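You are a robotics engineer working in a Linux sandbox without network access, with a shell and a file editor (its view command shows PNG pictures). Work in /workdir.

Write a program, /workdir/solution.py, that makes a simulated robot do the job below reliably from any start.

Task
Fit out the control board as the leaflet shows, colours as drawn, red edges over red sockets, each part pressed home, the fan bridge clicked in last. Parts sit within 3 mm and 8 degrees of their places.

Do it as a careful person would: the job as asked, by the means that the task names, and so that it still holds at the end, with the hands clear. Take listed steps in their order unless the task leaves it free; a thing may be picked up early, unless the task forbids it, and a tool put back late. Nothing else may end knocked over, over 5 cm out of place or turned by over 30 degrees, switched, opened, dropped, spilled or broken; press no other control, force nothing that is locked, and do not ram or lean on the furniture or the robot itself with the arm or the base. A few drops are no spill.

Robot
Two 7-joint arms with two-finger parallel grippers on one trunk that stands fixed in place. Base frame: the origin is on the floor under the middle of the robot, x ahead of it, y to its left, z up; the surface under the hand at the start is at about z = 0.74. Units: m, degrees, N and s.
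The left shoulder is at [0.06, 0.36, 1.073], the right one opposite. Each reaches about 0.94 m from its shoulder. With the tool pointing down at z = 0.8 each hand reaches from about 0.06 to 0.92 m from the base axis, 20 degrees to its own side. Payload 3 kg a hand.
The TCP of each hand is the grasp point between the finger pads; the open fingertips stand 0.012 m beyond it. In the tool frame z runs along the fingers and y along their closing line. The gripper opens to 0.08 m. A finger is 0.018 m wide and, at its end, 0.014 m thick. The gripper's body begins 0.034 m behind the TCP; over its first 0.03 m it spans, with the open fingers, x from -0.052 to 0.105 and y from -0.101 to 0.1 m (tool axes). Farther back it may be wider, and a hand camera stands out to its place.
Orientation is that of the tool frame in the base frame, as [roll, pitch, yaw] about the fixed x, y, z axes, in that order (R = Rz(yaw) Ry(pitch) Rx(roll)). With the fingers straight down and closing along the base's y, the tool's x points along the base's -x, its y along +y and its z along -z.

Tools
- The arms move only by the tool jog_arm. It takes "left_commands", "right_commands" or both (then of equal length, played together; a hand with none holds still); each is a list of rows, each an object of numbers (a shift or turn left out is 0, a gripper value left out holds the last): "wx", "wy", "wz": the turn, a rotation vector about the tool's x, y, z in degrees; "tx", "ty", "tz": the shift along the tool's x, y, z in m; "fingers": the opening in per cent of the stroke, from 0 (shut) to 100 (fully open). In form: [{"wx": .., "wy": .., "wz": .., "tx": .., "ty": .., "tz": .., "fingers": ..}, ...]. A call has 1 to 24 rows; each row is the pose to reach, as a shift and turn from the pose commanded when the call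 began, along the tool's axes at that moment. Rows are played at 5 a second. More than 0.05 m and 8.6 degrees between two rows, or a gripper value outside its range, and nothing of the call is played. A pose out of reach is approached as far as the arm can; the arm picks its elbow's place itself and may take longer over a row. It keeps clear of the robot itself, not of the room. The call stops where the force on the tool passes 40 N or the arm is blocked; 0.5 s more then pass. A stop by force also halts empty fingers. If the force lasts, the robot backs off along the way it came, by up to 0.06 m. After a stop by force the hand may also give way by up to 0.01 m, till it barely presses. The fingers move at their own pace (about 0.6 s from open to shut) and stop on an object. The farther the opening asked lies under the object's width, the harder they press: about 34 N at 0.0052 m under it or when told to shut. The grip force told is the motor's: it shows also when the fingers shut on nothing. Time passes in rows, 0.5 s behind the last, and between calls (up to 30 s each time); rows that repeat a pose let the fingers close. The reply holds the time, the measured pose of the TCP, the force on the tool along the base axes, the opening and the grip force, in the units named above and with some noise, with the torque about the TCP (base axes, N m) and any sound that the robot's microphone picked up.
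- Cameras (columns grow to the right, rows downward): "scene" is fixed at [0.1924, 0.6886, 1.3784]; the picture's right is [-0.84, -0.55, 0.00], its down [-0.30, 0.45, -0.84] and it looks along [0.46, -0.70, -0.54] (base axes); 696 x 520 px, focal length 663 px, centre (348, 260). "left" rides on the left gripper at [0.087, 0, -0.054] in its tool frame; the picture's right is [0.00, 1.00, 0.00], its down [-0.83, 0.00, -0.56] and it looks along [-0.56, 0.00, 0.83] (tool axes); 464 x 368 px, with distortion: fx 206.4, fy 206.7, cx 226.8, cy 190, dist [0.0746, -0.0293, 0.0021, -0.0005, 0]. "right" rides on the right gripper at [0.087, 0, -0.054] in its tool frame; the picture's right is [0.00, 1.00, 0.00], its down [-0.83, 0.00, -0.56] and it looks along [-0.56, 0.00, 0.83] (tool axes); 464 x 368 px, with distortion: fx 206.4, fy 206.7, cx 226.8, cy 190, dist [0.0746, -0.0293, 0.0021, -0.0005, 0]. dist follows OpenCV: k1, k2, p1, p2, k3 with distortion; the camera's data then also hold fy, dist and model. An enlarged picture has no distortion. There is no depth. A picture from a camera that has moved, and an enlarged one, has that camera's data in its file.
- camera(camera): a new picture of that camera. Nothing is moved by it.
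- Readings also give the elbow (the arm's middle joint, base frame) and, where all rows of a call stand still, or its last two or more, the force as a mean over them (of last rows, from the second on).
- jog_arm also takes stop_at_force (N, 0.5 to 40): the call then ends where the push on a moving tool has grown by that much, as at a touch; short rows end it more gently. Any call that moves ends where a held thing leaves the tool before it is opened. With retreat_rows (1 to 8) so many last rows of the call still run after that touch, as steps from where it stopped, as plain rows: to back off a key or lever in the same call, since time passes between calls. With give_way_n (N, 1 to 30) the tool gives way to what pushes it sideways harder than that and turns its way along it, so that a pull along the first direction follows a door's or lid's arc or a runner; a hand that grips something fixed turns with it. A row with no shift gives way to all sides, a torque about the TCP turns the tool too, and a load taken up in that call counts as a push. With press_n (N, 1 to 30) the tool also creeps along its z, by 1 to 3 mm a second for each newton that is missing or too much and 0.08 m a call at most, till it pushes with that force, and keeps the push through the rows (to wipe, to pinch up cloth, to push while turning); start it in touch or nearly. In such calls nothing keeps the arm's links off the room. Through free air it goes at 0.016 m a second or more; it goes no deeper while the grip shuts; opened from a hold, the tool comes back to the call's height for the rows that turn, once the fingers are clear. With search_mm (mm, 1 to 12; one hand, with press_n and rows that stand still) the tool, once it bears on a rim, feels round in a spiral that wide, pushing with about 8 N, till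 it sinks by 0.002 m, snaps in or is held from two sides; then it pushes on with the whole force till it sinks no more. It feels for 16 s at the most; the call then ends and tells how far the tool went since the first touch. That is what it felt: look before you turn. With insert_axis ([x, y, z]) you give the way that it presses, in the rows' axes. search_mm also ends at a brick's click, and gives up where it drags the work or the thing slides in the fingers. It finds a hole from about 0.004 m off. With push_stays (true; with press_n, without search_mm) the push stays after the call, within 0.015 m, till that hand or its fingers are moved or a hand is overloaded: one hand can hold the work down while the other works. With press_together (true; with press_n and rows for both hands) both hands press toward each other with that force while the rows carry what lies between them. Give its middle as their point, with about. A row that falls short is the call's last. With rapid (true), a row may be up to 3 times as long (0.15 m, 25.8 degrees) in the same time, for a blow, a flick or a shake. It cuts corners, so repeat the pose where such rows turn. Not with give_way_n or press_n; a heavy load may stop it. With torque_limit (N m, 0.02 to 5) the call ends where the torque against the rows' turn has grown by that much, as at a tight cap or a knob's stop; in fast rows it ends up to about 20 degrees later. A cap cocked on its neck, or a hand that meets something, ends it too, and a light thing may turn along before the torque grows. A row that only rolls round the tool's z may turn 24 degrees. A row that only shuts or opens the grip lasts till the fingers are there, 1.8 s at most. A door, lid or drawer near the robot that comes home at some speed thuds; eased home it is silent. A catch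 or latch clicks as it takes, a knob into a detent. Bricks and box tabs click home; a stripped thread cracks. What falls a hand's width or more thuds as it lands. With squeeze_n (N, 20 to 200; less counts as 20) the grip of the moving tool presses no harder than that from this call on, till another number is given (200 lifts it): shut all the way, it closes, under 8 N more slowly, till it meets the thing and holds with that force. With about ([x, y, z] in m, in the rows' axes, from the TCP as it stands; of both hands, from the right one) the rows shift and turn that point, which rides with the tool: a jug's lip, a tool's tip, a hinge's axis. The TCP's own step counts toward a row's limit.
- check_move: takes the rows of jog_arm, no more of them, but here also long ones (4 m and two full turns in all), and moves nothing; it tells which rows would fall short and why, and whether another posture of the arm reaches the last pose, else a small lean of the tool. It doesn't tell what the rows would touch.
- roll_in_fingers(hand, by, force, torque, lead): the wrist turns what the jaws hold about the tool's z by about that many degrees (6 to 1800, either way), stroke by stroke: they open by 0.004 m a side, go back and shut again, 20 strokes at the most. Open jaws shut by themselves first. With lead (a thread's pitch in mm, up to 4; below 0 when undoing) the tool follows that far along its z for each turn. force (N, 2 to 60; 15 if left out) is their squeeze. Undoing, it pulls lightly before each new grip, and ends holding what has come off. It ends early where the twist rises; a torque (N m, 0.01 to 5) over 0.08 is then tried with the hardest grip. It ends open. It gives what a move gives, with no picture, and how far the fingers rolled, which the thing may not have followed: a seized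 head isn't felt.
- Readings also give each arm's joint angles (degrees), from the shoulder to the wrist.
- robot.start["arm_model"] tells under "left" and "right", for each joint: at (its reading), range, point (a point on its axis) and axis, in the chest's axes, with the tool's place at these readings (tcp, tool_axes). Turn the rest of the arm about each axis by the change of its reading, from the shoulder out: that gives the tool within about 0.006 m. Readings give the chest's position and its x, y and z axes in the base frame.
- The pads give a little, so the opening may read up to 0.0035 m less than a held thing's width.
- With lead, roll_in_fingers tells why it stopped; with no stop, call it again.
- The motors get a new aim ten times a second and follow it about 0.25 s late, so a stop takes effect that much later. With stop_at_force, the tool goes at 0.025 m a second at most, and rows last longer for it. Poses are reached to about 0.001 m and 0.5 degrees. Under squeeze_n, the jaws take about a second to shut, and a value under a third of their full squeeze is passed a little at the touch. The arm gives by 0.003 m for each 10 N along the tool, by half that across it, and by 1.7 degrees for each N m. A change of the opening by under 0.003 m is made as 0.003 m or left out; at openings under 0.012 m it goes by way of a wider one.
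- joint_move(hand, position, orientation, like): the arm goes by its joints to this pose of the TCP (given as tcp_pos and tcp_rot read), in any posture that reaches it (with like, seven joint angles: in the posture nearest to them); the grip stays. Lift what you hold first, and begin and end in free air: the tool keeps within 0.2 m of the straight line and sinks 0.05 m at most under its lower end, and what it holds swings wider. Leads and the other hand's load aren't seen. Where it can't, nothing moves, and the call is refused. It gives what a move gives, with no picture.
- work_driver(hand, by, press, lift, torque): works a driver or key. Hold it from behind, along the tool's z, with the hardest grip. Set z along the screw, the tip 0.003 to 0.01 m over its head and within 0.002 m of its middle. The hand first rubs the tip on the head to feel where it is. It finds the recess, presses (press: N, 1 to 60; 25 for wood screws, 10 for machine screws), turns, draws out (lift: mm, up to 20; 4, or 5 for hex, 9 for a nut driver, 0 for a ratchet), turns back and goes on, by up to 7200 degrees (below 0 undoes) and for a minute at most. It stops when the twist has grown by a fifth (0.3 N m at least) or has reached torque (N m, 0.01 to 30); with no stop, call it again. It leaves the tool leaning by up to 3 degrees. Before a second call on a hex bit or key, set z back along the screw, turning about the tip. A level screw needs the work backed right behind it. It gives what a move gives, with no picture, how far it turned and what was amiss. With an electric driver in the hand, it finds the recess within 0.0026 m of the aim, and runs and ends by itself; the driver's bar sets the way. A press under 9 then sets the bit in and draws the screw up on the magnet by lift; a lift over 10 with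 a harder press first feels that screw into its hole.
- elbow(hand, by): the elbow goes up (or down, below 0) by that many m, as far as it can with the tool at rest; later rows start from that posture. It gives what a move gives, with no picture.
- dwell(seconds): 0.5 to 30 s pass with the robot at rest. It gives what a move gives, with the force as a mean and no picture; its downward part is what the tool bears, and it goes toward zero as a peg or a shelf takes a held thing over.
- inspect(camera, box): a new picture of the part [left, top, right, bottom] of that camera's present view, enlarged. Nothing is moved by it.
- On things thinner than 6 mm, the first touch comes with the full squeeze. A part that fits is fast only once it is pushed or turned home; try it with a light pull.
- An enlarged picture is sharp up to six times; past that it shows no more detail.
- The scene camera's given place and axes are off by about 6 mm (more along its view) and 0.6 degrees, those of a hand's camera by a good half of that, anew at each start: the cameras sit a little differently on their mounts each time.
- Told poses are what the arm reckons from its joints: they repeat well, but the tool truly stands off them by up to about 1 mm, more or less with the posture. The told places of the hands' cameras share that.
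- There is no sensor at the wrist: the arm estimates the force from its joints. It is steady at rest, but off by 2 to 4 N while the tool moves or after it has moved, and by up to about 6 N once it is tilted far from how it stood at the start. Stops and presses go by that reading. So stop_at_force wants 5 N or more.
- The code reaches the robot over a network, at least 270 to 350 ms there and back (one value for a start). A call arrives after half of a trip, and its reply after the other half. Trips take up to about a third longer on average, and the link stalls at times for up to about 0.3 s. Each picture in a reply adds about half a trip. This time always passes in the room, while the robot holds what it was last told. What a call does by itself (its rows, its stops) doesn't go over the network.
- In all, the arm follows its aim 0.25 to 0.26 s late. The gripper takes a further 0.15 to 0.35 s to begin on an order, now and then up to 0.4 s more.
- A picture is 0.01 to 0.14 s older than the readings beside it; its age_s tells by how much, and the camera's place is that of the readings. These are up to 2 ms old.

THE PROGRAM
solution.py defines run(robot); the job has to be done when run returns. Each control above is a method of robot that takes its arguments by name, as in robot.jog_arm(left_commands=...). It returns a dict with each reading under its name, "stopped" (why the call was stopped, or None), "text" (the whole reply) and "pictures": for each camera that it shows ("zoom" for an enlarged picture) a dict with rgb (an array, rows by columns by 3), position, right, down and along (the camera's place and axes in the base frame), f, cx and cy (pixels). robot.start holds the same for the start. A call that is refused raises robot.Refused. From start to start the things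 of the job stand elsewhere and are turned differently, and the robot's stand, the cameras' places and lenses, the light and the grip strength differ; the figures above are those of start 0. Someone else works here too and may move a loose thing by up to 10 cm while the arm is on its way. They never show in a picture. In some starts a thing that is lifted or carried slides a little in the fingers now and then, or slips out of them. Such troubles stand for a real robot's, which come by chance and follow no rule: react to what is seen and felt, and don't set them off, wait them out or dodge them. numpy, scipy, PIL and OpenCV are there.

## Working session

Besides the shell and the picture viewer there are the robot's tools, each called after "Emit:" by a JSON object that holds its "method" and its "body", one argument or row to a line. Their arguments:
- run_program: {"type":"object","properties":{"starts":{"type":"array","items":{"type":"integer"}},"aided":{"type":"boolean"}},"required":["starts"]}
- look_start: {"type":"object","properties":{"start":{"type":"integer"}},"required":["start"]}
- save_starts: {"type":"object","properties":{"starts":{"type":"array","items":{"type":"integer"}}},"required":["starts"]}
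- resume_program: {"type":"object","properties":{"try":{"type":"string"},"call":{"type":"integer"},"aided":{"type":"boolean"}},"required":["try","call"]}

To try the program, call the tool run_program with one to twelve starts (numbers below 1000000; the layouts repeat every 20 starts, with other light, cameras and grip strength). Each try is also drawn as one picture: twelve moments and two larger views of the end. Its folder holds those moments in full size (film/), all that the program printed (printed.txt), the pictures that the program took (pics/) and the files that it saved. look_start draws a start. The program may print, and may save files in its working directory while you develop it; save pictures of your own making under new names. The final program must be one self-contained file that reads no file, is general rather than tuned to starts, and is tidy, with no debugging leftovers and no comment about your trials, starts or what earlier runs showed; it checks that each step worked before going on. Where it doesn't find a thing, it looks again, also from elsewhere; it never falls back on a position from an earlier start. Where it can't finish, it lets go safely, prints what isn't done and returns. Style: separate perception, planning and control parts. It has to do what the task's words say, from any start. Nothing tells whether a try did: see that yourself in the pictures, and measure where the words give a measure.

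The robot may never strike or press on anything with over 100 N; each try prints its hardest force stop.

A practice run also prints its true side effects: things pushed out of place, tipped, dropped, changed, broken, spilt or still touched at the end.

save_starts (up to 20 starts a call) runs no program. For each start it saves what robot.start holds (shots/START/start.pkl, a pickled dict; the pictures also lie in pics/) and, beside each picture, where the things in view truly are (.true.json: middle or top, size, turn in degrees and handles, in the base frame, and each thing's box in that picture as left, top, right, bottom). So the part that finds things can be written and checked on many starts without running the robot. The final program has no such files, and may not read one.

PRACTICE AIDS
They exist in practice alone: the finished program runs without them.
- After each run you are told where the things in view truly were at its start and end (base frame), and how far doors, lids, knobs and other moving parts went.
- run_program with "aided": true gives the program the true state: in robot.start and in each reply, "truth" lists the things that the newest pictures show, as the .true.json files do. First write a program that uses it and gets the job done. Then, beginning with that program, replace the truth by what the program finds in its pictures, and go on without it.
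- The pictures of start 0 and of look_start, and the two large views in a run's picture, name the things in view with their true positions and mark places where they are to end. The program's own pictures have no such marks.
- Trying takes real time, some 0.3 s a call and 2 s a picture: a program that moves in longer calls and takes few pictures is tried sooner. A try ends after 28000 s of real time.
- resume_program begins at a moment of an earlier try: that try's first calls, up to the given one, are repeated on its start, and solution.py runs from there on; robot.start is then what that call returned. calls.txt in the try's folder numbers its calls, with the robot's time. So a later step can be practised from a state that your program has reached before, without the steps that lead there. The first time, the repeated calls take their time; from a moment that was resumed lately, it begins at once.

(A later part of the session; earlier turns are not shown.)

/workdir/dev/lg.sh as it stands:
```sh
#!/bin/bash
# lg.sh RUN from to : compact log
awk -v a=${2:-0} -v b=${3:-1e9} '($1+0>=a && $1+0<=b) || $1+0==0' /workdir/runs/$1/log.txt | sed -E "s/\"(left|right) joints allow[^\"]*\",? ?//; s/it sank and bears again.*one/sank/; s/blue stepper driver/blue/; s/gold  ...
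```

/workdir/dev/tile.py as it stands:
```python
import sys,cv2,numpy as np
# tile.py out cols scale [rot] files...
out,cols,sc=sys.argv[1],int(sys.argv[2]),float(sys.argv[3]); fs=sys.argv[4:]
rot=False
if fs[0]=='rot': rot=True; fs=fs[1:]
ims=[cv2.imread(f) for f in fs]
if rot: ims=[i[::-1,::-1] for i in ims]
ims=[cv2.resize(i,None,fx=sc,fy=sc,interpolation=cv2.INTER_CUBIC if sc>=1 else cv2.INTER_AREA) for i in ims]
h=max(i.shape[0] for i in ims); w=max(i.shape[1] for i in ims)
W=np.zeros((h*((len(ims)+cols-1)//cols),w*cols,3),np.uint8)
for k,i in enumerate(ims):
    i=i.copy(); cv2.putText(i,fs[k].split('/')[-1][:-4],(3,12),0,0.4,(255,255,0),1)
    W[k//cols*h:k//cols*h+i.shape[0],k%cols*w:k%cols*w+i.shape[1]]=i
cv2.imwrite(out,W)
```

```bash
cd /workdir; dev/lg.sh 016_start12 190 260 | grep -v identify; for s in 4 5 7 8 9 12; do echo == $s; grep -B12 "did not click" runs/016_start$s/log.txt | grep -v "^--" | grep "hand OK\|board\|above\|search\|click" | sed -E "s/play (left|right) \{'press_n'/P/; s/'search_mm': 3//; s/stopped in row//" | cut -c1-210; done
```

```text
 204.0 surveyed; missing [] holders 2 leaflet [ 15. 183.   0.]
 204.0 PICK blue right w23.0 lean1 own105 m0.16 at [6.8 0.  3.4] close [ 0. -1.  0.]
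 216.8   conf OK o015 s0.95 c0.89 [-1.1 -0.   0.5] [-0.1 -0.2 -0.2] T err [ 1.9 -0.  -0.8] tilt 106/106
 222.0   closed right 0.0223 32.3 [-0.1, 0.0, 0.6]
 224.9   hand OK o016 s0.82 c0.78 [ 0.7  0.2 -0.5] [-0.3  0.6  0.1] T err [ 1.2 -0.4 -0.6] tilt 106/106
 224.9 PASS right top w12.8 tip6.4 close[1. 0. 0.] m1.00 z0.87
 229.4    swing right False 14 [ 17.  26.  12. 111.  27.  57. -46.] stopped (right hand): the held thing left the tool; the commanded pose is now the measured one
 229.4 PRINT the blue slipped out of the fingers; trying again
 229.4 SURVEY 1
 229.4    swing ['heard: thud, thud']
== 4
 236.7   hand OK o018 s0.67 c0.75 [-0.5 -0.8  0.2] [ 1.1 -0.1  0.2] T err [-1.3 -1.8  0.8] tilt 73/72
 243.2   hand OK o019 s0.56 c0.83 [-0.  -0.   0.1] [-0.2  0.  -0.2] T err [-1.9 -1.   0.3] tilt 1/0
 243.2   board o020_board [ 1.6  0.5 -0. ] [0.1 0.1 0.1] s0.74
 247.3    above [-0.   0.1 10.2] [-0.1  0.1  0. ] [2.1, 0.8, -0.6] 0.0112
 254.7    P: 25, } ['the left went: [-0.0014, -0.0004, -0.0029]', ' 8 (left hand): sank'] [2.6, -3.6, -0.2]
 254.7    search [-0.8 -0.4  2.4] [0.9 1.  0.4] [2.6, -3.6, -0.2] 0.0112
 257.7   hand OK o021 s0.52 c0.76 [ 0.  -0.6 -0.4] [0.1 0.3 1. ] T err [-2.1 -1.  -0.7] tilt 1/0
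 257.7 PRINT the blue stepper driver did not click home; trying again
== 5
 787.8   hand OK o083 s0.86 c0.97 [ 0.1 -0.2  0.3] [ 0.4 -0.5 -0. ] T err [-1.7 -0.9  0.1] tilt 0/0
 797.6   hand OK o084 s0.82 c0.95 [-0.3  0.1  0.3] [-0.1  0.  -0. ] T err [-1.5 -0.4  0.7] tilt 0/0
 797.6   board o085_board [ 0.1  0.5 -0.1] [ 0.  -0.  -0.1] s0.74
 800.6    above [-0.3  0.   9.9] [-0.1  0.3 -0.3] [0.9, -2.8, 0.4] 0.0408
 818.7    P: 25, } ['the right went: [0.0, 0.0005, -0.0007]'] [1.3, 0.2, 3.7]
 818.7    search [ 0.4  0.2 -0.3] [-0.1  0.   2.3] [1.3, 0.2, 3.7] 0.041
 821.8   hand OK o086 s0.79 c0.95 [-0.5 -0.2  0.6] [-0.4  0.4 -1.2] T err [-1.5 -0.4  0.1] tilt 1/1
 821.8 PRINT the fan bridge did not click home; trying again
 825.5   hand OK o087 s0.82 c0.96 [-0.  -0.1  0. ] [-0.1  0.1  0. ] T err [-1.2 -0.3  0.5] tilt 0/0
 825.5   board o088_board [-0.4  0.7  0.1] [ 0.  -0.  -0.1] s0.79
 828.4    above [ 0.1  0.1 10.4] [-0.   0.1  0.1] [0.8, -4.0, 0.3] 0.0409
 835.8    P: 30, } ['the right went: [0.0, -0.0004, -0.0001]', ' 8 (right hand): sank'] [1.2, -0.2, 0.9]
 835.8    search [-0.   0.   0.1] [-0.2 -0.2 -0.7] [1.2, -0.2, 0.9] 0.0408
 838.7   hand OK o089 s0.80 c0.95 [-0.1  0.1  0.1] [0.1 0.1 0.8] T err [-1.8 -0.5  0.7] tilt 0/0
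 838.7 PRINT the fan bridge did not click home; trying again
== 7
 957.6   hand OK o089 s0.70 c0.87 [-0.1  5.2 -5.7] [15.6 -0.2  1.3] T err [ 3.4 -0.5 -1.7] tilt 1/15
 965.8   hand OK o090 s0.71 c0.95 [ 0.  -1.5 -1. ] [1.  0.3 0.2] T err [ 2.  -0.6 -2.6] tilt 15/1
 965.8   board o091_board [ 0.2  0.1 -0.2] [-0.1  0.  -0. ] s0.78
 969.0    above [ 0.5  0.3 14.1] [ 0.2 -0.  -0.1] [0.1, -0.7, 1.4] 0.0163
 974.2    P: 25, } ['the right went: [-0.0023, 0.0, -0.0104]', ' 8 (right hand): sank'] [0.0, -0.3, 0.2]
 974.2    search [ 0.6 -2.6 -2.4] [-0.9  0.2  0.2] [0.0, -0.3, 0.2] 0.0163
 977.9   hand OK o092 s0.77 c0.95 [-0.  -1.2 -0.3] [-1.  -1.1 -1.9] T err [ 0.5 -0.4 -2.1] tilt 18/2
 977.9 PRINT the firmware stick did not click home; trying again
 981.8   hand OK o093 s0.77 c0.93 [ 0.1 -0.  -0.4] [-0.7 -0.2 -1.1] T err [ 0.9 -0.7 -1.8] tilt 17/1
 981.8   board o094_board [-0.   0.  -0.3] [-0.1  0.  -0. ] s0.75
 984.8    above [-0.9 -0.4 14.9] [-0.   0.4  0. ] [-2.1, 0.3, 0.5] 0.0163
 990.3    P: 30, } ['the right went: [-0.0015, -0.0009, -0.0106]', ' 8 (right hand): sank'] [-3.3, 1.0, 8.5]
 990.3    search [ 0.8 -2.  -1.9] [-0.8 -0.4 -0.5] [-3.3, 1.0, 8.5] 0.0163
 993.7   hand OK o095 s0.83 c0.94 [-0.1 -3.   2.4] [  -1.6  -15.6 -177. ] T err [ 0.7 -0.  -0.4] tilt 21/10
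 993.7 PRINT the firmware stick did not click home; trying again
 998.5   hand OK o096 s0.88 c0.91 [-0.   0.5 -0.4] [ 2.4  0.2 -0.7] T err [ 1.1 -0.1 -0.9] tilt 10/2
 998.5   board o097_board [ 0.   0.1 -0. ] [-0. -0. -0.] s0.86
1001.2    above [-0.6 -0.  15.5] [ 0.2  0.2 -0.2] [-0.7, -0.8, 0.4] 0.0163
1011.3    P: 30, } ['the right went: [0.0031, 0.0055, -0.0006]', ' 8 (right hand): sank'] [-2.3, -0.9, 3.5]
1011.3    search [ 5.2 -2.9  9.2] [ 1.6 -0.3  0.4] [-2.3, -0.9, 3.5] 0.0163
1014.7   hand OK o098 s0.86 c0.91 [-0.1  1.2  1.1] [ 1.9  0.3 -0.4] T err [ 1.   0.2 -1. ] tilt 12/2
1014.7 PRINT the firmware stick did not click home; trying again
1170.8   hand OK o109 s0.80 c0.95 [ 0.5 -0.   0. ] [-0.2 -0.5 -0. ] T err [1.  0.5 0.4] tilt 0/0
1175.0   hand OK o110 s0.80 c0.96 [-0.2 -0.   0. ] [-0.5  0.2  0. ] T err [ 0.5 -0.2  0.2] tilt 0/1
1175.0   board o111_board [-0.6  0.1  0.1] [ 0. -0. -0.] s0.73
1178.0    above [-0.1 -0.1 10.5] [-0.1 -0.1  0.4] [0.0, -1.5, 0.8] 0.0407
1185.2    P: 25, } ['the right went: [0.0, -0.0004, -0.0001]', ' 8 (right hand): sank'] [0.1, -0.2, 2.6]
1185.2    search [-0.5 -0.4 -0.1] [-0.3 -0.4 -0.1] [0.1, -0.2, 2.6] 0.0408
1188.1   hand OK o112 s0.79 c0.96 [-0.1  0.1  0.2] [0.3 0.1 0.6] T err [1.2 0.2 0.3] tilt 1/1
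1188.1 PRINT the fan bridge did not click home; trying again
== 8
 377.3   hand OK o027 s0.64 c0.84 [-1.1 -0.1 -1.6] [ 0.3 -2.5 -0. ] T err [-2.6  1.8 -2.2] tilt 52/54
 388.1   hand OK o028 s0.68 c0.90 [ 0.2 -0.1  0.1] [-0.5 -0.3  0.5] T err [-1.6  3.9 -1.8] tilt 2/0
 388.1   board o029_board [-0.7  0.5 -0.2] [ 0.  -0.  -0.1] s0.73
 392.5    above [ 0.9 -0.3  9.5] [-0.1 -0.2 -0.1] [-0.3, -0.2, 0.0] 0.0122
 400.8    P: 25, } ['the right went: [-0.0012, -0.003, -0.002]', ' 8 (right hand): sank'] [1.1, 0.0, 1.2]
 400.8    search [ 2.8 -0.5  1.7] [ 0.5  1.  -0.2] [1.1, 0.0, 1.2] 0.0122
 403.9   hand OK o030 s0.67 c0.83 [-3.1  0.3  0.7] [ 1.2 10.  -0.3] T err [-1.7  4.3 -2.2] tilt 11/10
 403.9 PRINT the blue stepper driver did not click home; trying again
== 9
 318.7   hand OK o024 s0.62 c0.83 [-0.1  0.6 -1.5] [-0.1 -2.   0.1] T err [-1.   0.1  0.2] tilt 70/73
 329.2   hand OK o025 s0.69 c0.84 [0. 0. 0.] [ 0.3  0.  -0.4] T err [-1.5  0.5  0.5] tilt 4/1
 329.2   board o026_board [-0.5  0.4 -0.2] [ 0.1 -0.  -0.1] s0.82
 333.8    above [ 0.2 -0.1  9.6] [-0.2  0.3  0.2] [-0.2, -0.2, -1.3] 0.012
 343.3    P: 25, } ['the right went: [-0.0013, -0.0019, -0.0049]', ' 8 (right hand): sank'] [1.8, 0.0, -1.2]
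 343.3    search [ 2.4 -0.1  0.3] [ 1.3  0.9 -0.5] [1.8, 0.0, -1.2] 0.012
 346.6   hand OK o027 s0.66 c0.87 [-2.1  0.1 -0.8] [ 1.  -1.2 -0.4] T err [-1.1  1.6 -1.7] tilt 7/2
 346.6 PRINT the blue stepper driver did not click home; trying again
 685.9   hand OK o062 s0.85 c0.65 [-0.3  0.5 -0.5] [-0.2 -0.3  0.3] T err [-1.   0.   0.4] tilt 40/39
 692.9   hand OK o063 s0.91 c0.74 [-0.1  0.1 -0.1] [ 0.3 -0.2 -0.4] T err [-1.7  0.5 -0.6] tilt 0/0
 692.9   board o064_board [-0.7 -0.  -0.1] [-0.1 -0.  -0. ] s0.74
 695.5    above [-0.1  0.2 12.9] [ 0.1 -0.2 -0.1] [-1.4, -1.9, 0.6] 0.0132
 705.0    P: 25, } ['the right went: [-0.0028, -0.0014, -0.0032]', ' 8 (right hand): sank'] [3.1, 0.0, -0.7]
 705.0    search [ 0.9 -1.4  3.5] [2.1 0.4 0.1] [3.1, 0.0, -0.7] 0.0132
 708.1   hand OK o065 s0.82 c0.66 [-0.5  1.   1.3] [4.7 1.8 0.5] T err [-1.1  1.  -0.4] tilt 5/5
 708.1 PRINT the terminal plug did not click home; trying again
 907.5   hand OK o092 s0.90 c0.95 [ 0.1 -0.2  0.3] [ 0.2 -0.3 -0. ] T err [-1.6  0.4  0. ] tilt 0/0
 917.5   hand OK o093 s0.87 c0.94 [-0.3 -0.1  0.4] [-0.6  0.  -0. ] T err [-1.1  0.   1. ] tilt 1/1
 917.5   board o094_board [-0.6  0.5  0.8] [-0. -0. -0.] s0.77
 920.5    above [-1.1 -0.4  9.5] [ 0.1  0.4 -0.4] [-0.6, -0.7, -0.7] 0.0394
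 926.3    P: 25, } ['the right went: [-0.0001, 0.0, -0.0001]', ' 8 (right hand): sank'] [0.5, -0.2, -0.5]
 926.3    search [-0.4 -0.2 -0.5] [-0.3  0.3  0. ] [0.5, -0.2, -0.5] 0.0394
 929.2   hand OK o095 s0.87 c0.93 [ 0.1 -0.1 -0. ] [-0.2 -0.1 -0. ] T err [-1.4 -0.3  0.8] tilt 1/0
 929.2 PRINT the fan bridge did not click home; trying again
== 12
 482.0   hand OK o036 s0.67 c0.87 [-0.2  0.4 -1.1] [ 0.3 -3.  -0.1] T err [ 0.2  0.4 -2.2] tilt 70/72
 491.3   hand OK o037 s0.69 c0.90 [0.  0.1 0.1] [ 0.  -0.1  0. ] T err [ 1.1  1.5 -2.1] tilt 2/0
 491.3   board o038_board [-0.5  0.1 -0.2] [ 0. -0. -0.] s0.76
 495.6    above [-0.3 -0.4  9.4] [ 0.1  0.1 -0. ] [-0.5, -0.3, 1.1] 0.0122
 503.9    P: 25, } ['the right went: [-0.0002, -0.0015, -0.0044]', ' 8 (right hand): sank'] [-0.7, 0.6, -0.9]
 503.9    search [ 0.  -0.2 -0.7] [0.1 1.4 0.1] [-0.7, 0.6, -0.9] 0.0122
 507.0   hand OK o039 s0.79 c0.92 [-1.  -0.1  0.4] [-0.2  2.9  0.1] T err [ 1.9  1.8 -2.1] tilt 5/3
 507.0 PRINT the blue stepper driver did not click home; trying again
```

```bash
cd /workdir; for s in 4 7; do echo == $s; grep -B6 -A6 "slipped" runs/016_start$s/log.txt | grep -v "shut\|conf " | cut -c1-200; done; grep -A3 "above" runs/016_start*/log.txt | grep -B1 -A1 "0\.0[34][0-9][0-9]$" | grep "play" | cut -c1-200;  python dev/tile.py v/a.png 3 0.75 runs/016_start8/o02[6-8]*.jpg runs/016_start12/o037*.jpg runs/016_start4/o019*.jpg runs/016_start9/o025*.jpg
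```

```text
== 4
 577.0 PICK terminal plug left w15.6 lean0 own90 m-0.10 at [ 0.   4.6 -3. ] close [1. 0. 0.]
 592.1   closed left 0.0148 29.3 [-0.4, -0.3, 0.4]
 595.3    play left {} ['stopped in row 3 (left hand): the held thing left the tool'] [0.2, -0.8, -0.7]
 595.3    jog short left [-0.7  0.2 -0.6] [ 0.3  0.2 -0. ]
 595.3 PRINT the terminal plug slipped out of the fingers; trying again
 595.3 SURVEY 1
 628.7   identify o059_id terminal plug [ 326. -103.  751.] T err [-1.8 -0.1  0. ] tilt 180/180
 628.7 surveyed; missing [] holders 2 leaflet [ 53. 133.   0.]
 628.7 PICK terminal plug left w14.3 lean0 own180 m0.18 at [ 0.  -3.4 -7. ] close [0. 1. 0.]
--
 709.8   closed left 0.0144 29.2 [0.3, -0.6, -1.1]
 712.7   hand OK o068 s0.84 c0.92 [-0.1  0.5  0.8] [-0.4  0.  -1. ] T err [-1.6  0.2  0.2] tilt 90/89
 712.7 PASS left top w15.6 tip8.8 close[-1.  0.  0.] m0.58 z0.87
 715.9    swing ['heard: thud']
 718.2    swing left False 1 [  3.  22.   5. 135.  68.  76.  54.] stopped (left hand): the held thing left the tool; the commanded pose is now the measured one
 718.2 PRINT the terminal plug slipped out of the fingers; trying again
 718.2 SURVEY 2
 754.2   identify o069_id terminal plug [594. 168. 747.] T err [-0.9 -0.9  0.2] tilt 90/90
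 754.2 surveyed; missing [] holders 2 leaflet [ 55. 133.   0.]
 754.2 PICK terminal plug left w15.6 lean15 own75 m-0.19 at [0.  7.8 7.9] close [1. 0. 0.]
== 7
 617.7   closed left 0.0212 42.3 [-1.0, 0.0, -0.9]
 620.6   hand OK o053 s0.80 c0.90 [ 0.7  0.3 -0.6] [-0.2  0.2 -0. ] T err [ 1.2 -0.2  0.3] tilt 90/90
 620.6 PASS left top w22.1 tip16.8 close[1. 0. 0.] m0.86 z0.88
 623.5    swing left False 25 [  33.   25.   18.  121.   13.   42. -110.] stopped (left hand): the held thing left the tool; the commanded pose is now the measured one
 623.5 PRINT the relay slipped out of the fingers; trying again
 623.5 SURVEY 2
 661.1   identify o054_id relay [ 344. -179.  748.] T err [ 0.8 -0.2  0. ] tilt 90/90
 661.1 surveyed; missing [] holders 2 leaflet [ 47. 166.   0.]
 661.1 PICK relay left w22.1 lean0 own90 m0.69 at [ 0. -8.  4.] close [-1.  0.  0.]
runs/016_start4/log.txt- 998.3    play right {'press_n': 25, 'search_mm': 3} ['the right went: [-0.0002, -0.0001, -0.0012]', 'heard: snap', 'stopped in row 8 (right hand): sank'] [-2.7, 1.8, -0.8]
runs/016_start5/log.txt- 818.7    play right {'press_n': 25, 'search_mm': 3} ['the right went: [0.0, 0.0005, -0.0007]'] [1.3, 0.2, 3.7]
runs/016_start5/log.txt- 835.8    play right {'press_n': 30, 'search_mm': 3} ['the right went: [0.0, -0.0004, -0.0001]', 'stopped in row 8 (right hand): sank'] [1.2, -0.2, 0.9]
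runs/016_start5/log.txt- 853.9    play right {'press_n': 30, 'search_mm': 3} ['the right went: [-0.0004, -0.0001, -0.0013]', 'heard: snap', 'stopped in row 8 (right hand): sank'] [-1.5, -1.1, 0.3]
runs/016_start7/log.txt-1185.2    play right {'press_n': 25, 'search_mm': 3} ['the right went: [0.0, -0.0004, -0.0001]', 'stopped in row 8 (right hand): sank'] [0.1, -0.2, 2.6]
runs/016_start7/log.txt-1202.0    play right {'press_n': 30, 'search_mm': 3} ['the right went: [-0.0003, -0.0002, -0.0012]', 'heard: snap', 'stopped in row 8 (right hand): sank'] [-0.9, -1.6, -1.6]
runs/016_start8/log.txt-1136.7    play right {'press_n': 25, 'search_mm': 3} ['the right went: [-0.0001, -0.0003, -0.0014]', 'heard: snap', 'stopped in row 8 (right hand): sank'] [-0.1, -1.2, 1.7]
runs/016_start9/log.txt- 926.3    play right {'press_n': 25, 'search_mm': 3} ['the right went: [-0.0001, 0.0, -0.0001]', 'stopped in row 8 (right hand): sank'] [0.5, -0.2, -0.5]
runs/016_start9/log.txt- 944.9    play right {'press_n': 30, 'search_mm': 3} ['the right went: [-0.0005, -0.0002, -0.0013]', 'heard: snap', 'stopped in row 8 (right hand): sank'] [-2.4, 0.1, 1.1]
```

View /workdir/v/a.png

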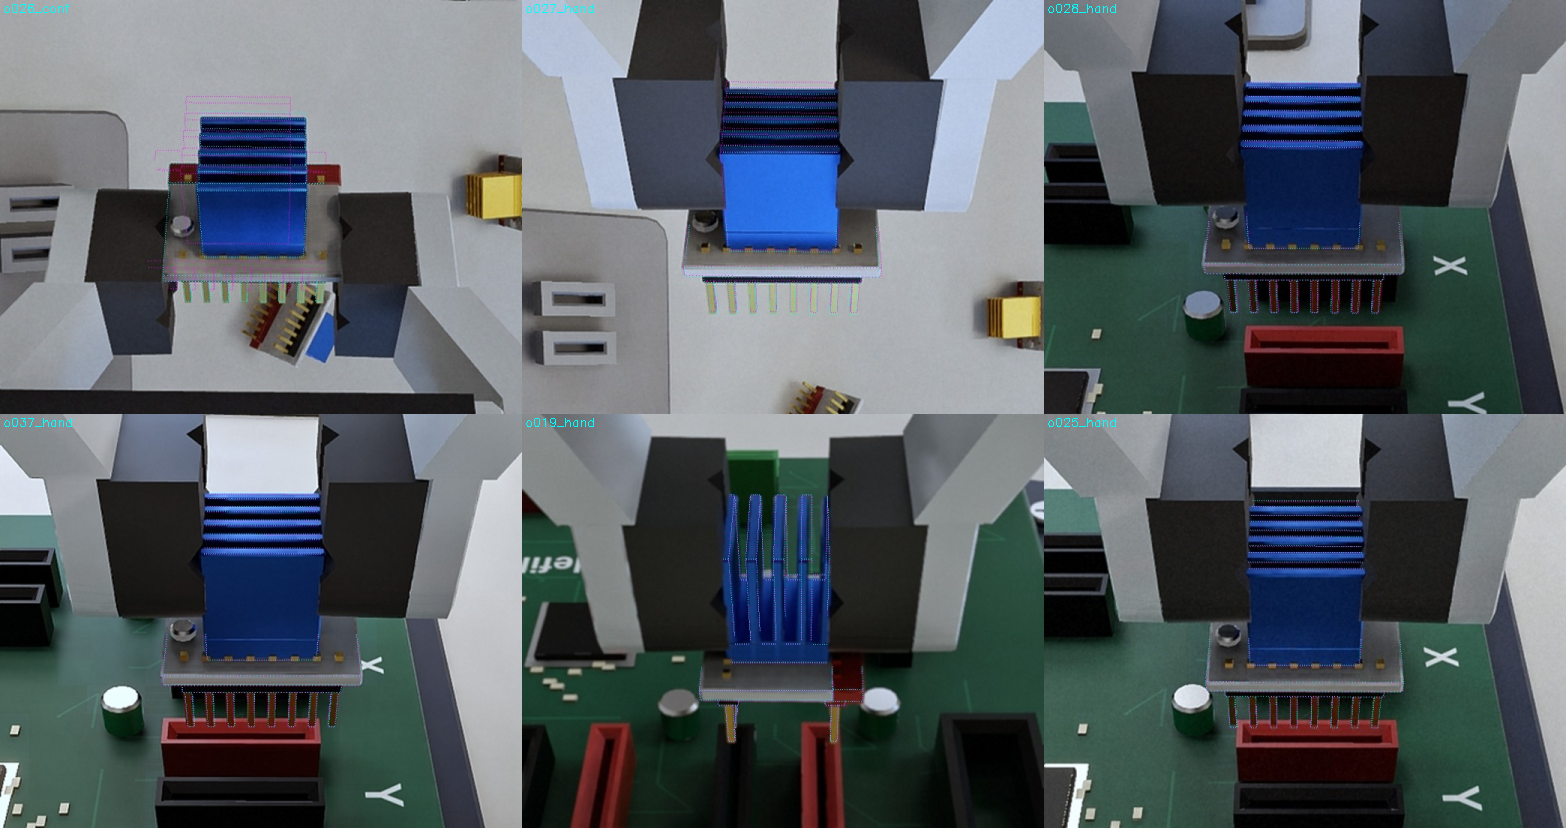

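```bash
cd /workdir; ls; wc -l src/*.py; cat dev/build.sh; ls dev
```

```text
data
dev
pics
runs
shots
solution.py
src
start0
v
   101 src/00_head.py
    97 src/10_shape.py
   156 src/12_things.py
   221 src/20_view.py
    57 src/22_fit.py
   127 src/24_search.py
   177 src/26_layout.py
    54 src/30_scene.py
   144 src/32_eyes.py
    85 src/40_arm.py
   168 src/42_room.py
   270 src/44_plan.py
    93 src/50_body.py
   181 src/52_scout.py
   220 src/54_fitter.py
  2151 total
#!/bin/bash
# builds dev/sol.py from src/*; with an argument also writes solution.py (plus optional extra dev file)
cd /workdir; cat src/*.py > dev/sol.py
if [ "$1" = final ]; then cp dev/sol.py solution.py; elif [ -n "$1" ]; then cat dev/sol.py "$@" > solution.py; fi
a1.py
a14.py
a2.py
board_fit.pkl
build.sh
calib0.pkl
calib1.pkl
dbg.py
dv.py
e1.py
e2.py
e3.py
e4.py
e5.py
e6.py
ident.pkl
lg.sh
m_board.py
m_board2.py
m_pad.py
m_parts.py
metro.py
o12.txt
parts.pkl
sol.py
t1.py
t10.py
t11.py
t12.py
t13.py
t14.py
t15.py
t16.py
t17.py
t2.py
t3.py
t4.py
t5.py
t6.py
t7.py
t8.py
t9.py
tile.py
x1.py
x2.py
x3.py
xbase.py
xr.py
```

```bash
cd /workdir; cat src/54_fitter.py
```

```text
# ======================================================================================
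# Control: picking up, handing over and seating
# ======================================================================================

LAST_LOOK = 0.035
TOUCH = 9


class Fitter(Scout):
    def measure_load(self, hand, known=()):
        """Sees how the part really sits between the fingers; gives the picture."""
        load, expected = self.body.loads[hand], self.body.held(hand)
        middle = apply(expected, load.kind.shape.centre)
        view = self.eyes.look(hand, None if load.kind is BRIDGE else middle, 0.05, known)
        tool = self.body.tool(hand)
        match = self.eyes.in_hand(load.kind, view, tool, tool @ inverse(load.grip.tool))
        if match is None:
            raise Trouble(f"the {load.kind.name} does not show between the fingers")
        load.grip = Grip(inverse(match.frame) @ tool, load.grip.width)
        return view

    def close_on(self, hand, kind, frame, grip):
        """Goes down round a part, feeling for anything in the way, and takes hold of it."""
        body, start = self.body, self.body.tool(hand)
        if body.jog(hand, frame @ grip.tool, stop_at_force=TOUCH):
            body.set_fingers(hand, 0)
            if grip.width * 0.4 < body.width(hand) < grip.opening - MM:
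                body.loads[hand] = Load(kind, Grip(inverse(frame) @ body.tool(hand), grip.width), body.width(hand))
                return
            body.set_fingers(hand, grip.opening)
        body.jog(hand, backed(start, LAST_LOOK))
        self.planner.failed.append(frame @ grip.tool)
        raise Trouble(f"the {hand} hand got no hold of the {kind.name}")

    def pick_up(self, part, pick):
        body, hand, kind = self.body, pick.stance.hand, part.kind
        self.go_alone(hand, pick.stance.hover)
        body.jog(hand, backed(pick.stance.tool, LAST_LOOK), pick.grip.opening)
        view = self.eyes.look(hand, None if kind is BRIDGE else part.middle, 0.06, self.scene.things(part))
        match = self.eyes.confirm(kind, view, part.frame, np.array([1.5, 1.5, 0.5]) * MM, 1.5)
        self.scene.loose.remove(part)
        self.unsure = True
        if match is None:
            body.jog(hand, backed(pick.stance.tool, HOVER))
            raise Trouble(f"the {kind.name} is no longer where it was")
        frame = match.frame
        body.jog(hand, backed(frame @ pick.grip.tool, 0.022))
        self.close_on(hand, kind, frame, pick.grip)
        self.unsure = False
        body.jog(hand, shifted(body.tool(hand), 0.015 * UP), pace=0.005)
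        body.jog(hand, shifted(body.tool(hand), 0.05 * UP), pace=0.02)
        self.check_load(hand)
        self.measure_load(hand, self.scene.things())

    def pass_over(self, meeting):
        body, giver, taker, top = self.body, meeting.giver.hand, meeting.taker.hand, meeting.top
        load = body.loads[giver]
        self.go_alone(giver, meeting.giver.posture)
        body.set_fingers(taker, top.opening)
        self.travel(taker, meeting.taker.hover)
        body.jog(taker, backed(body.held(giver) @ top.tool, LAST_LOOK))
        self.check_load(giver)
        view = self.eyes.look(taker, apply(body.held(giver), load.kind.shape.centre), 0.055, self.scene.things())
        match = self.eyes.confirm(load.kind, view, body.held(giver), 1.2 * MM, 1.0)
        if match is None:
            body.jog(taker, backed(body.tool(taker), LAST_LOOK))
            self.planner.failed.append(meeting.taker.tool)
            self.rest(taker)
            self.measure_load(giver, self.scene.things())
            raise Trouble(f"the {load.kind.name} did not sit in the {giver} hand as expected")
        body.jog(taker, backed(match.frame @ top.tool, 0.022))
        self.close_on(taker, load.kind, match.frame, top)
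        body.loads[giver] = None
        body.set_fingers(giver, load.grip.opening)
        body.jog(giver, backed(body.tool(giver), HOVER), pace=0.015)
        self.check_load(taker)
        self.rest(giver)
        self.measure_load(taker, self.scene.things())

    def put_down(self, hand):
        body, load = self.body, self.body.loads[hand]
        stance = self.planner.putting_down(hand, load.kind, load.grip)
        if stance is None:
            raise Trouble(f"no place to put the {load.kind.name} down")
        self.go_alone(hand, stance.hover)
        body.jog(hand, shifted(stance.tool, 0.012 * UP), pace=0.02)
        self.check_load(hand)
        body.jog(hand, shifted(stance.tool, -0.5 * MM * UP), pace=0.002, stop_at_force=6)
        middle = apply(body.held(hand), load.kind.shape.centre)
        self.let_go(hand, load.grip.opening + 6 * MM)
        part = self.examine(middle, [load.kind])
        self.unsure = part is None
        if part:
            self.scene.loose.append(part)

    def let_go(self, hand, opening):
        self.body.loads[hand] = None
        self.body.set_fingers(hand, opening)
        self.body.jog(hand, backed(self.body.tool(hand), HOVER), pace=0.015)

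    def sits(self, hand, kind, seat):
        """Whether a look from where the hand is shows the part in its place."""
        middle = apply(seat, kind.shape.centre)
        view = self.eyes.look(hand, None if kind is BRIDGE else middle, 0.06, self.scene.things())
        match = self.eyes.confirm(kind, view, seat, np.array([0.7, 0.7, 1.5]) * MM, 2)
        return match is not None and in_place(match.frame, seat)

    def seat(self, stance, socket):
        """Sets the held part into its socket and presses it home."""
        body, hand = self.body, stance.hand
        load = body.loads[hand]
        kind, depth = load.kind, -load.kind.shape.low[2]
        self.go_alone(hand, stance.hover)
        body.jog(hand, shifted(stance.tool, (depth + 0.014) * UP), pace=0.02)
        self.check_load(hand)
        self.measure_load(hand, self.scene.things())
        view = self.eyes.look(hand, None, None, self.scene.seated)
        view.block(kind.shape, body.held(hand))
        board = self.eyes.fit_board([view], (16, 10, 8, 5, 4, 3, 2, 2))
        as_seen = np.eye(4) if board is None else board @ inverse(self.scene.board.frame)
        seat = as_seen @ min(self.planner.seats(kind, socket), key=lambda seat: angle_of(inverse(seat) @ body.held(hand)))
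        if angle_of(inverse(seat) @ body.held(hand)) > 12:
            body.jog(hand, shifted(body.tool(hand), 0.04 * UP), pace=0.02)
            raise Trouble(f"the {kind.name} has turned in the fingers")
        above = shifted(seat @ load.grip.tool, (depth + 0.004) * UP)
        body.jog(hand, above, pace=0.01)
        self.check_load(hand)
        self.note("above", seat, hand)
        clicked = body.press(hand, -UP, 25 if load.tries == 1 else 30, search_mm=3)
        self.note("search", seat, hand)
        if not clicked:
            body.jog(hand, shifted(body.tool(hand), (depth + 0.006) * UP), pace=0.003)
            body.jog(hand, shifted(above, 0.04 * UP), pace=0.02)
            self.check_load(hand)
            self.measure_load(hand, self.scene.things())
            raise Trouble(f"the {kind.name} did not click home")
        self.let_go(hand, load.grip.opening - 2 * MM)
        if not self.sits(hand, kind, seat):
            for posture, _ in self.planner.viewpoints(hand, seat[:3, 3], [(yaw, 0, 0.2) for yaw in (0, 50, -50)]):
                self.travel(hand, posture)
                self.open_wide(hand)
                if self.sits(hand, kind, seat):
                    break
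            else:
                self.unsure = True
                raise Trouble(f"the {kind.name} clicked, but does not show in its place")
        self.scene.seated.append(part_at(kind, inverse(as_seen) @ seat))

    def fetch(self, kind, socket):
        """Picks up the part of this kind that lies best."""
        if self.unsure:
            self.survey()
        picks = [(part, self.planner.pick(part, socket)) for part in self.scene.loose if part.kind is kind]
        picks = [(part, pick) for part, pick in picks if pick]
        if not picks:
            self.unsure = True
            raise Trouble(f"no {kind.name} is within reach")
        self.pick_up(*max(picks, key=lambda pair: pair[1].merit))

    def advance(self, kind, socket):
        """Does the next thing that brings a part of this kind toward its socket."""
        hand = next((hand for hand in HANDS if self.body.loads[hand]), None)
        if hand is None:
            return self.fetch(kind, socket)
        load = self.body.loads[hand]
        load.tries += 1
        if load.tries <= 3:
            stance = self.planner.seating(hand, kind, load.grip, socket)
            if stance:
                return self.seat(stance, socket)
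            meeting = self.planner.handover(hand, kind, load.grip, socket)
            if meeting:
                return self.pass_over(meeting)
        return self.put_down(hand)

    def fit(self, kind, socket):
        """Carries out one step of the leaflet."""
        done, troubles = len(self.scene.seated), 0
        for _ in range(40):
            try:
                self.advance(kind, socket)
            except Trouble as trouble:
                print(f"{trouble}; trying again")
                troubles += 1
            if len(self.scene.seated) > done:
                return
            if troubles == 12:
                break
        raise Trouble(f"the {kind.name} could not be fitted")

    def withdraw(self):
        """Lays down what is still held, and takes both hands away from the work."""
        for action in (self.put_down, self.rest):
            for hand in HANDS:
                try:
                    if action == self.rest or self.body.loads[hand]:
                        action(hand)
                except Trouble as trouble:
                    print(trouble)


# ======================================================================================
# The job
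# ======================================================================================

def run(robot):
    fitter = Fitter(robot)
    try:
        fitter.find_board()
        for hand in HANDS:
            fitter.calibrate(hand)
        for kind, socket in zip(STEPS, fitter.read_board()):
            fitter.fit(kind, socket)
    except Trouble as trouble:
        print(f"Stopped: {trouble}")
    fitter.withdraw()
    undone = [kind.name for kind in STEPS[len(fitter.scene.seated):]]
    print(f"Not fitted: {', '.join(undone)}" if undone else "All parts are fitted.")
```

```bash
cd /workdir; cat src/50_body.py src/52_scout.py
```

```text
# ======================================================================================
# Control: readings and plain moves
# ======================================================================================

@dataclass
class Load:
    """What a hand holds, and the opening that it read when it took hold."""
    kind: Kind
    grip: Grip
    reading: float
    tries: int = 0


class Body:
    def __init__(self, robot):
        self.robot, self.reading = robot, robot.start
        chest = pose(robot.start["chest position"], np.transpose(robot.start["chest axes"]))
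        self.arms = {hand: Arm(robot.start["arm_model"][hand], chest) for hand in HANDS}
        self.offsets = dict.fromkeys(HANDS, np.eye(4))
        self.loads = dict.fromkeys(HANDS)

    def told(self, hand):
        return pose(self.reading[f"{hand}_tcp_pos"], turn("xyz", self.reading[f"{hand}_tcp_rot"]))

    def tool(self, hand):
        """The tool's pose in the frame of its camera's pictures."""
        return self.told(hand) @ self.offsets[hand]

    def posture(self, hand):
        return np.radians(self.reading[f"{hand}_joint angles"])

    def width(self, hand):
        return self.reading[f"{hand}_width"]

    def held(self, hand):
        """The pose of the part in a hand."""
        return self.tool(hand) @ inverse(self.loads[hand].grip.tool)

    def picture(self, hand, point, size, correction):
        if point is None:
            picture = self.robot.camera(camera=hand)["pictures"][hand]
        else:
            lens = self.robot.start["pictures"][hand]
            x, y, depth = apply(inverse(self.tool(hand) @ MOUNT @ correction), point)
            whole = np.array(np.shape(lens["rgb"])[1::-1])
            half = whole / 2 * np.clip(lens["f"] * size / depth / whole[1], 0.17, 1)
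            middle = np.array([x, y]) / depth * lens["f"] * (1 + lens["dist"][0] * (x * x + y * y) / depth ** 2)
            middle = np.clip(middle + [lens["cx"], lens["cy"]], half, whole - half)
            corners = np.rint(np.r_[middle - half, middle + half]).astype(int).tolist()
            picture = self.robot.inspect(camera=hand, box=corners)["pictures"]["zoom"]
        camera = pose(picture["position"], axes(picture["down"], picture["along"]))
        self.offsets[hand] = inverse(self.told(hand)) @ camera @ inverse(MOUNT)
        return picture

    def play(self, hand, rows, **options):
        """Plays rows; tells whether they ran to their end."""
        try:
            self.reading = self.robot.jog_arm(**{f"{hand}_commands": rows}, **options)
        except self.robot.Refused as refusal:
            raise Trouble(f"a move of the {hand} hand was refused: {refusal}") from None
        return not self.reading["stopped"]

    def jog(self, hand, target, opening=None, pace=0.04, **options):
        """Moves the tool straight to a pose, at most pace metres a row; tells whether it got there."""
        step = step_of(inverse(self.tool(hand)) @ target)
        step[3:] = np.degrees(step[3:])
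        count = min(24, int(max(np.linalg.norm(step[:3]) / pace, np.linalg.norm(step[3:]) / 7)) + 1)
        rows = [dict(zip(("tx", "ty", "tz", "wx", "wy", "wz"), (step * (n + 1) / count).tolist())) for n in range(count)]
        if opening is not None:
            rows = [dict(row, fingers=min(100.0, 100 * opening / STROKE)) for row in rows]
        return self.play(hand, rows, **options) and distance(self.tool(hand)[:3, 3], target[:3, 3]) < 4 * MM

    def set_fingers(self, hand, opening):
        self.play(hand, [{"fingers": min(100.0, 100 * opening / STROKE)}] * 2)

    def press(self, hand, direction, force, **options):
        """Pushes along a direction of the base frame till the force is reached; tells whether something clicked home."""
        along = (direction @ self.tool(hand)[:3, :3]).tolist()
        self.play(hand, [{"tz": 0.0}] * 8, press_n=force, insert_axis=along, **options)
        return any(line.startswith("heard") and ("snap" in line or "click" in line) for line in self.reading["text"].splitlines())

    def swing(self, hand, posture):
        """Goes to a posture by the joints; tells whether it got there."""
        target = self.arms[hand].forward(posture)[0][0]
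        orientation = Rotation.from_matrix(target[:3, :3]).as_euler("xyz", degrees=True)
        try:
            self.reading = self.robot.joint_move(hand=hand, position=target[:3, 3].tolist(),
                                                 orientation=orientation.tolist(), like=np.degrees(posture).tolist())
        except self.robot.Refused:
            return False
        return not self.reading["stopped"]


# ======================================================================================
# Control: getting about and looking round
# ======================================================================================

class Scout:
    """Carries the hands from place to place, and their cameras to whatever has to be found."""

    def __init__(self, robot):
        self.body, self.scene = Body(robot), Scene()
        self.eyes, self.planner = Eyes(self.body, self.scene), Planner(self.body.arms, self.scene)
        for hand in HANDS:
            self.eyes.balances[hand] = white_balance(View(robot.start["pictures"][hand]))
        self.surveys, self.unsure = 0, True

    def check_load(self, hand):
        load = self.body.loads[hand]
        if load and self.body.width(hand) < load.reading - min(4 * MM, 0.5 * load.reading):
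            if self.body.width(hand) < 2 * MM:
                self.body.loads[hand], self.unsure = None, True
                raise Trouble(f"the {load.kind.name} slipped out of the fingers")
            load.reading = self.body.width(hand)

    def travel(self, hand, posture):
        body, other = self.body, OTHER[hand]
        limbs = self.planner.limbs(other, body.posture(other), body.width(other))
        limbs += [part_at(body.loads[other].kind, body.held(other))] if body.loads[other] else []
        for attempt in range(3):
            routes = self.planner.routes(hand, body.posture(hand), posture, body.width(hand), body.loads[hand], limbs)
            stops = next(itertools.islice(routes, attempt, None), None)
            arrived = stops is not None and all(body.swing(hand, stop) for stop in stops)
            self.check_load(hand)
            if arrived:
                return
        raise Trouble(f"no free way for the {hand} hand")

    def rest(self, hand):
        if np.abs(self.body.posture(hand) - self.planner.rests[hand]).max() > 0.25:
            self.travel(hand, self.planner.rests[hand])

    def go_alone(self, hand, posture):
        self.rest(OTHER[hand])
        self.travel(hand, posture)

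    def open_wide(self, hand):
        if self.body.loads[hand] is None and self.body.width(hand) < 0.9 * STROKE:
            self.body.set_fingers(hand, STROKE)

    def look_at(self, hand, point, ways, size=None, known=()):
        """A picture of a point, taken in the first of the ways that is free."""
        found = self.planner.viewpoints(hand, point, ways)
        if not found:
            raise Trouble("no place to look from")
        self.go_alone(hand, found[0][0])
        self.open_wide(hand)
        return self.eyes.look(hand, None if size is None else point, size, known)

    def over_board(self, x, y):
        return apply(self.scene.board.frame, [x, y, 0.035])

    def find_board(self):
        for hand in HANDS:
            self.rest(hand)
        for hand, x, y in (("right", 0.59, -0.1), ("left", 0.59, 0.12), ("right", 0.68, -0.25), ("left", 0.5, 0)):
            view = self.look_at(hand, np.array([x, y, TABLE]), [(0, 0, 0.44)])
            frame, clearness = find_board([view])
            if clearness > 0.4:
                self.scene.board = Thing(board_shape(), frame)
                self.eyes.place_leaflet([view])
                return
        raise Trouble("the board is nowhere to be seen")

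    def calibrate(self, hand):
        """Finds how the hand's camera sits, from the board's level top and the hand's own pads."""
        board, levels = self.scene.board, []
        for yaw in (-70, 70):
            view = self.look_at(hand, self.over_board(0, -0.01), [(yaw, 0, 0.22), (yaw * 0.7, 0, 0.27)], 0.2)
            frame, seen = fit_shape([view], board.shape, find_board([view], board.frame)[0], (20, 12, 8, 5, 3, 2))
            if edge_support([view], board.shape, seen)[0] > 0.7 and angle_between(frame[:3, 2], UP) < 2:
                levels.append((view, frame))
        for tilt in (10, 25, 0):
            tool = pose([0.45, SIDE[hand] * 0.38, 1.03], turn("y", tilt) @ DOWN)
            self.travel(hand, self.planner.stances(hand, [tool], [])[0].posture)
            views, openings = [], []
            for opening, size in ((0.012, 0.04), (0.04, 0.064), (STROKE, 0.095)):
                self.body.set_fingers(hand, opening)
                views.append(self.eyes.plain(hand, self.body.tool(hand)[:3, 3], size))
                openings.append(self.body.width(hand))
            correction = calibrate_camera(views, openings, levels)
            if correction is not None:
                self.eyes.corrections[hand] = correction
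                return
        raise Trouble(f"the {hand} camera does not show its own finger pads")

    def read_board(self):
        """Measures the board, and gives the socket for each step."""
        for yaw in (0, 12, -12):
            view = self.look_at("right", self.over_board(0, 0), [(yaw, 12, 0.22), (yaw, 5, 0.27)], 0.2)
            frame = self.eyes.fit_board([view], (24, 16, 10, 6, 4, 3, 2))
            if frame is not None:
                self.scene.board.frame = frame
                sockets = self.eyes.read_board(view)
                self.scene.board.frame = pose([*frame[:2, 3], TABLE], axes(frame[:3, 1], UP))
                return sockets
        raise Trouble("the board could not be measured")

    def wide_views(self):
        """Pictures of the whole table top; each survey takes them from other places."""
        yaw, aside = ((0, 0), (30, 0.05), (-30, -0.05), (60, -0.1), (-60, 0.1))[self.surveys % 5]
        views = {}
        for hand, name, x, y, tilt, away in (("left", "left", -0.26, 0.08, 10, 0.32), ("left", "left", -0.26, -0.08, 10, 0.32),
                                             ("right", "middle", 0, -0.04, 0, 0.38), ("right", "middle", 0, 0.06, 0, 0.33),
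                                             ("right", "right", 0.26, 0.08, 10, 0.32), ("right", "right", 0.26, -0.08, 10, 0.32)):
            ways = [(yaw, tilt, away), (yaw, tilt, away + 0.06), (0, 0, away + 0.06)]
            if self.planner.viewpoints(hand, self.over_board(x + aside, y), ways):
                views.setdefault(name, []).append(self.look_at(hand, self.over_board(x + aside, y), ways))
        return views

    def examine(self, point, kinds):
        """Looks closely at a place from two sides; gives the part that lies there, or None."""
        away, size = (0.22, 0.19) if kinds == [BRIDGE] else (0.17, 0.06)
        yaws = np.roll([-35, 35, 0, -70, 70, -110, 110], -2 * self.surveys)
        ways = [(yaw, tilt, away + farther) for tilt, farther in ((0, 0), (15, 0.03), (-10, 0.08)) for yaw in yaws]
        for hand in sorted(HANDS, key=lambda hand: SIDE[hand] * (self.scene.board.frame[1, 3] - point[1])):
            found = self.planner.viewpoints(hand, point, ways)
            views = []
            for posture, _ in found[:1] + [way for way in found if abs(way[1] - found[0][1]) > 50][:1]:
                self.go_alone(hand, posture)
                self.open_wide(hand)
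                views.append(self.eyes.look(hand, point, size, self.scene.things()))
                if not patches_toward(views[-1], point, size / 2):
                    return None
            if views:
                return self.eyes.identify(views, point, kinds)
        return None

    def missing(self):
        """The kinds of the parts that are not accounted for."""
        kinds = list(STEPS)
        for thing in self.scene.loose + self.scene.seated + [load for load in self.body.loads.values() if load]:
            kinds.remove(thing.kind)
        return kinds

    def follow_up(self, views):
        """Examines what the views show and nothing known accounts for, while a part is missing."""
        scene, tried = self.scene, []
        for view in views:
            self.eyes.note(view, scene.things())
        while self.missing() and len(tried) < 30:
            patches = [patch for view in views for patch in sightings(view) if scene.on_table(patch.point)
                       and (patch.vivid > 15e-6 or not scene.on_board(patch.point))
                       and all(distance(patch.point, point) > 0.012 for point in tried)]
            if not patches:
                break
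            patch = max(patches, key=lambda patch: (patch.vivid > 15e-6, patch.point[1] < scene.board.frame[1, 3],
                                                    patch.vivid))
            large = patch.length > 0.06 and patch.areas[ORANGE] > 600e-6
            kinds = [kind for kind in set(self.missing()) if (kind is BRIDGE) == large]
            tried.append(patch.point)
            raised = 0.012 * large + PCB_TOP * MM * scene.on_board(patch.point)
            part = self.examine(patch.point + raised * UP, kinds) if kinds else None
            if part:
                scene.loose.append(part)
                for view in views:
                    self.eyes.note(view, [part])

    def survey(self):
        """Looks the table over, then the board, and measures every part there that is not known yet."""
        named = self.wide_views()
        views = sum(named.values(), [])
        self.eyes.place_leaflet(named.get("middle", []))
        self.eyes.place_holders(named)
        self.scene.loose = [part for part in self.scene.loose if still_there(views, part)]
        self.follow_up(views)
        for hand in HANDS:
            ways = [(yaw * SIDE[hand], 15, away) for yaw in np.roll([40, -20, 70], self.surveys) for away in (0.27, 0.33)]
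            point = self.over_board(-0.05 * SIDE[hand], 0.01)
            if self.missing() and self.planner.viewpoints(hand, point, ways):
                self.follow_up([self.look_at(hand, point, ways, 0.22)])
        self.surveys, self.unsure = self.surveys + 1, False
```

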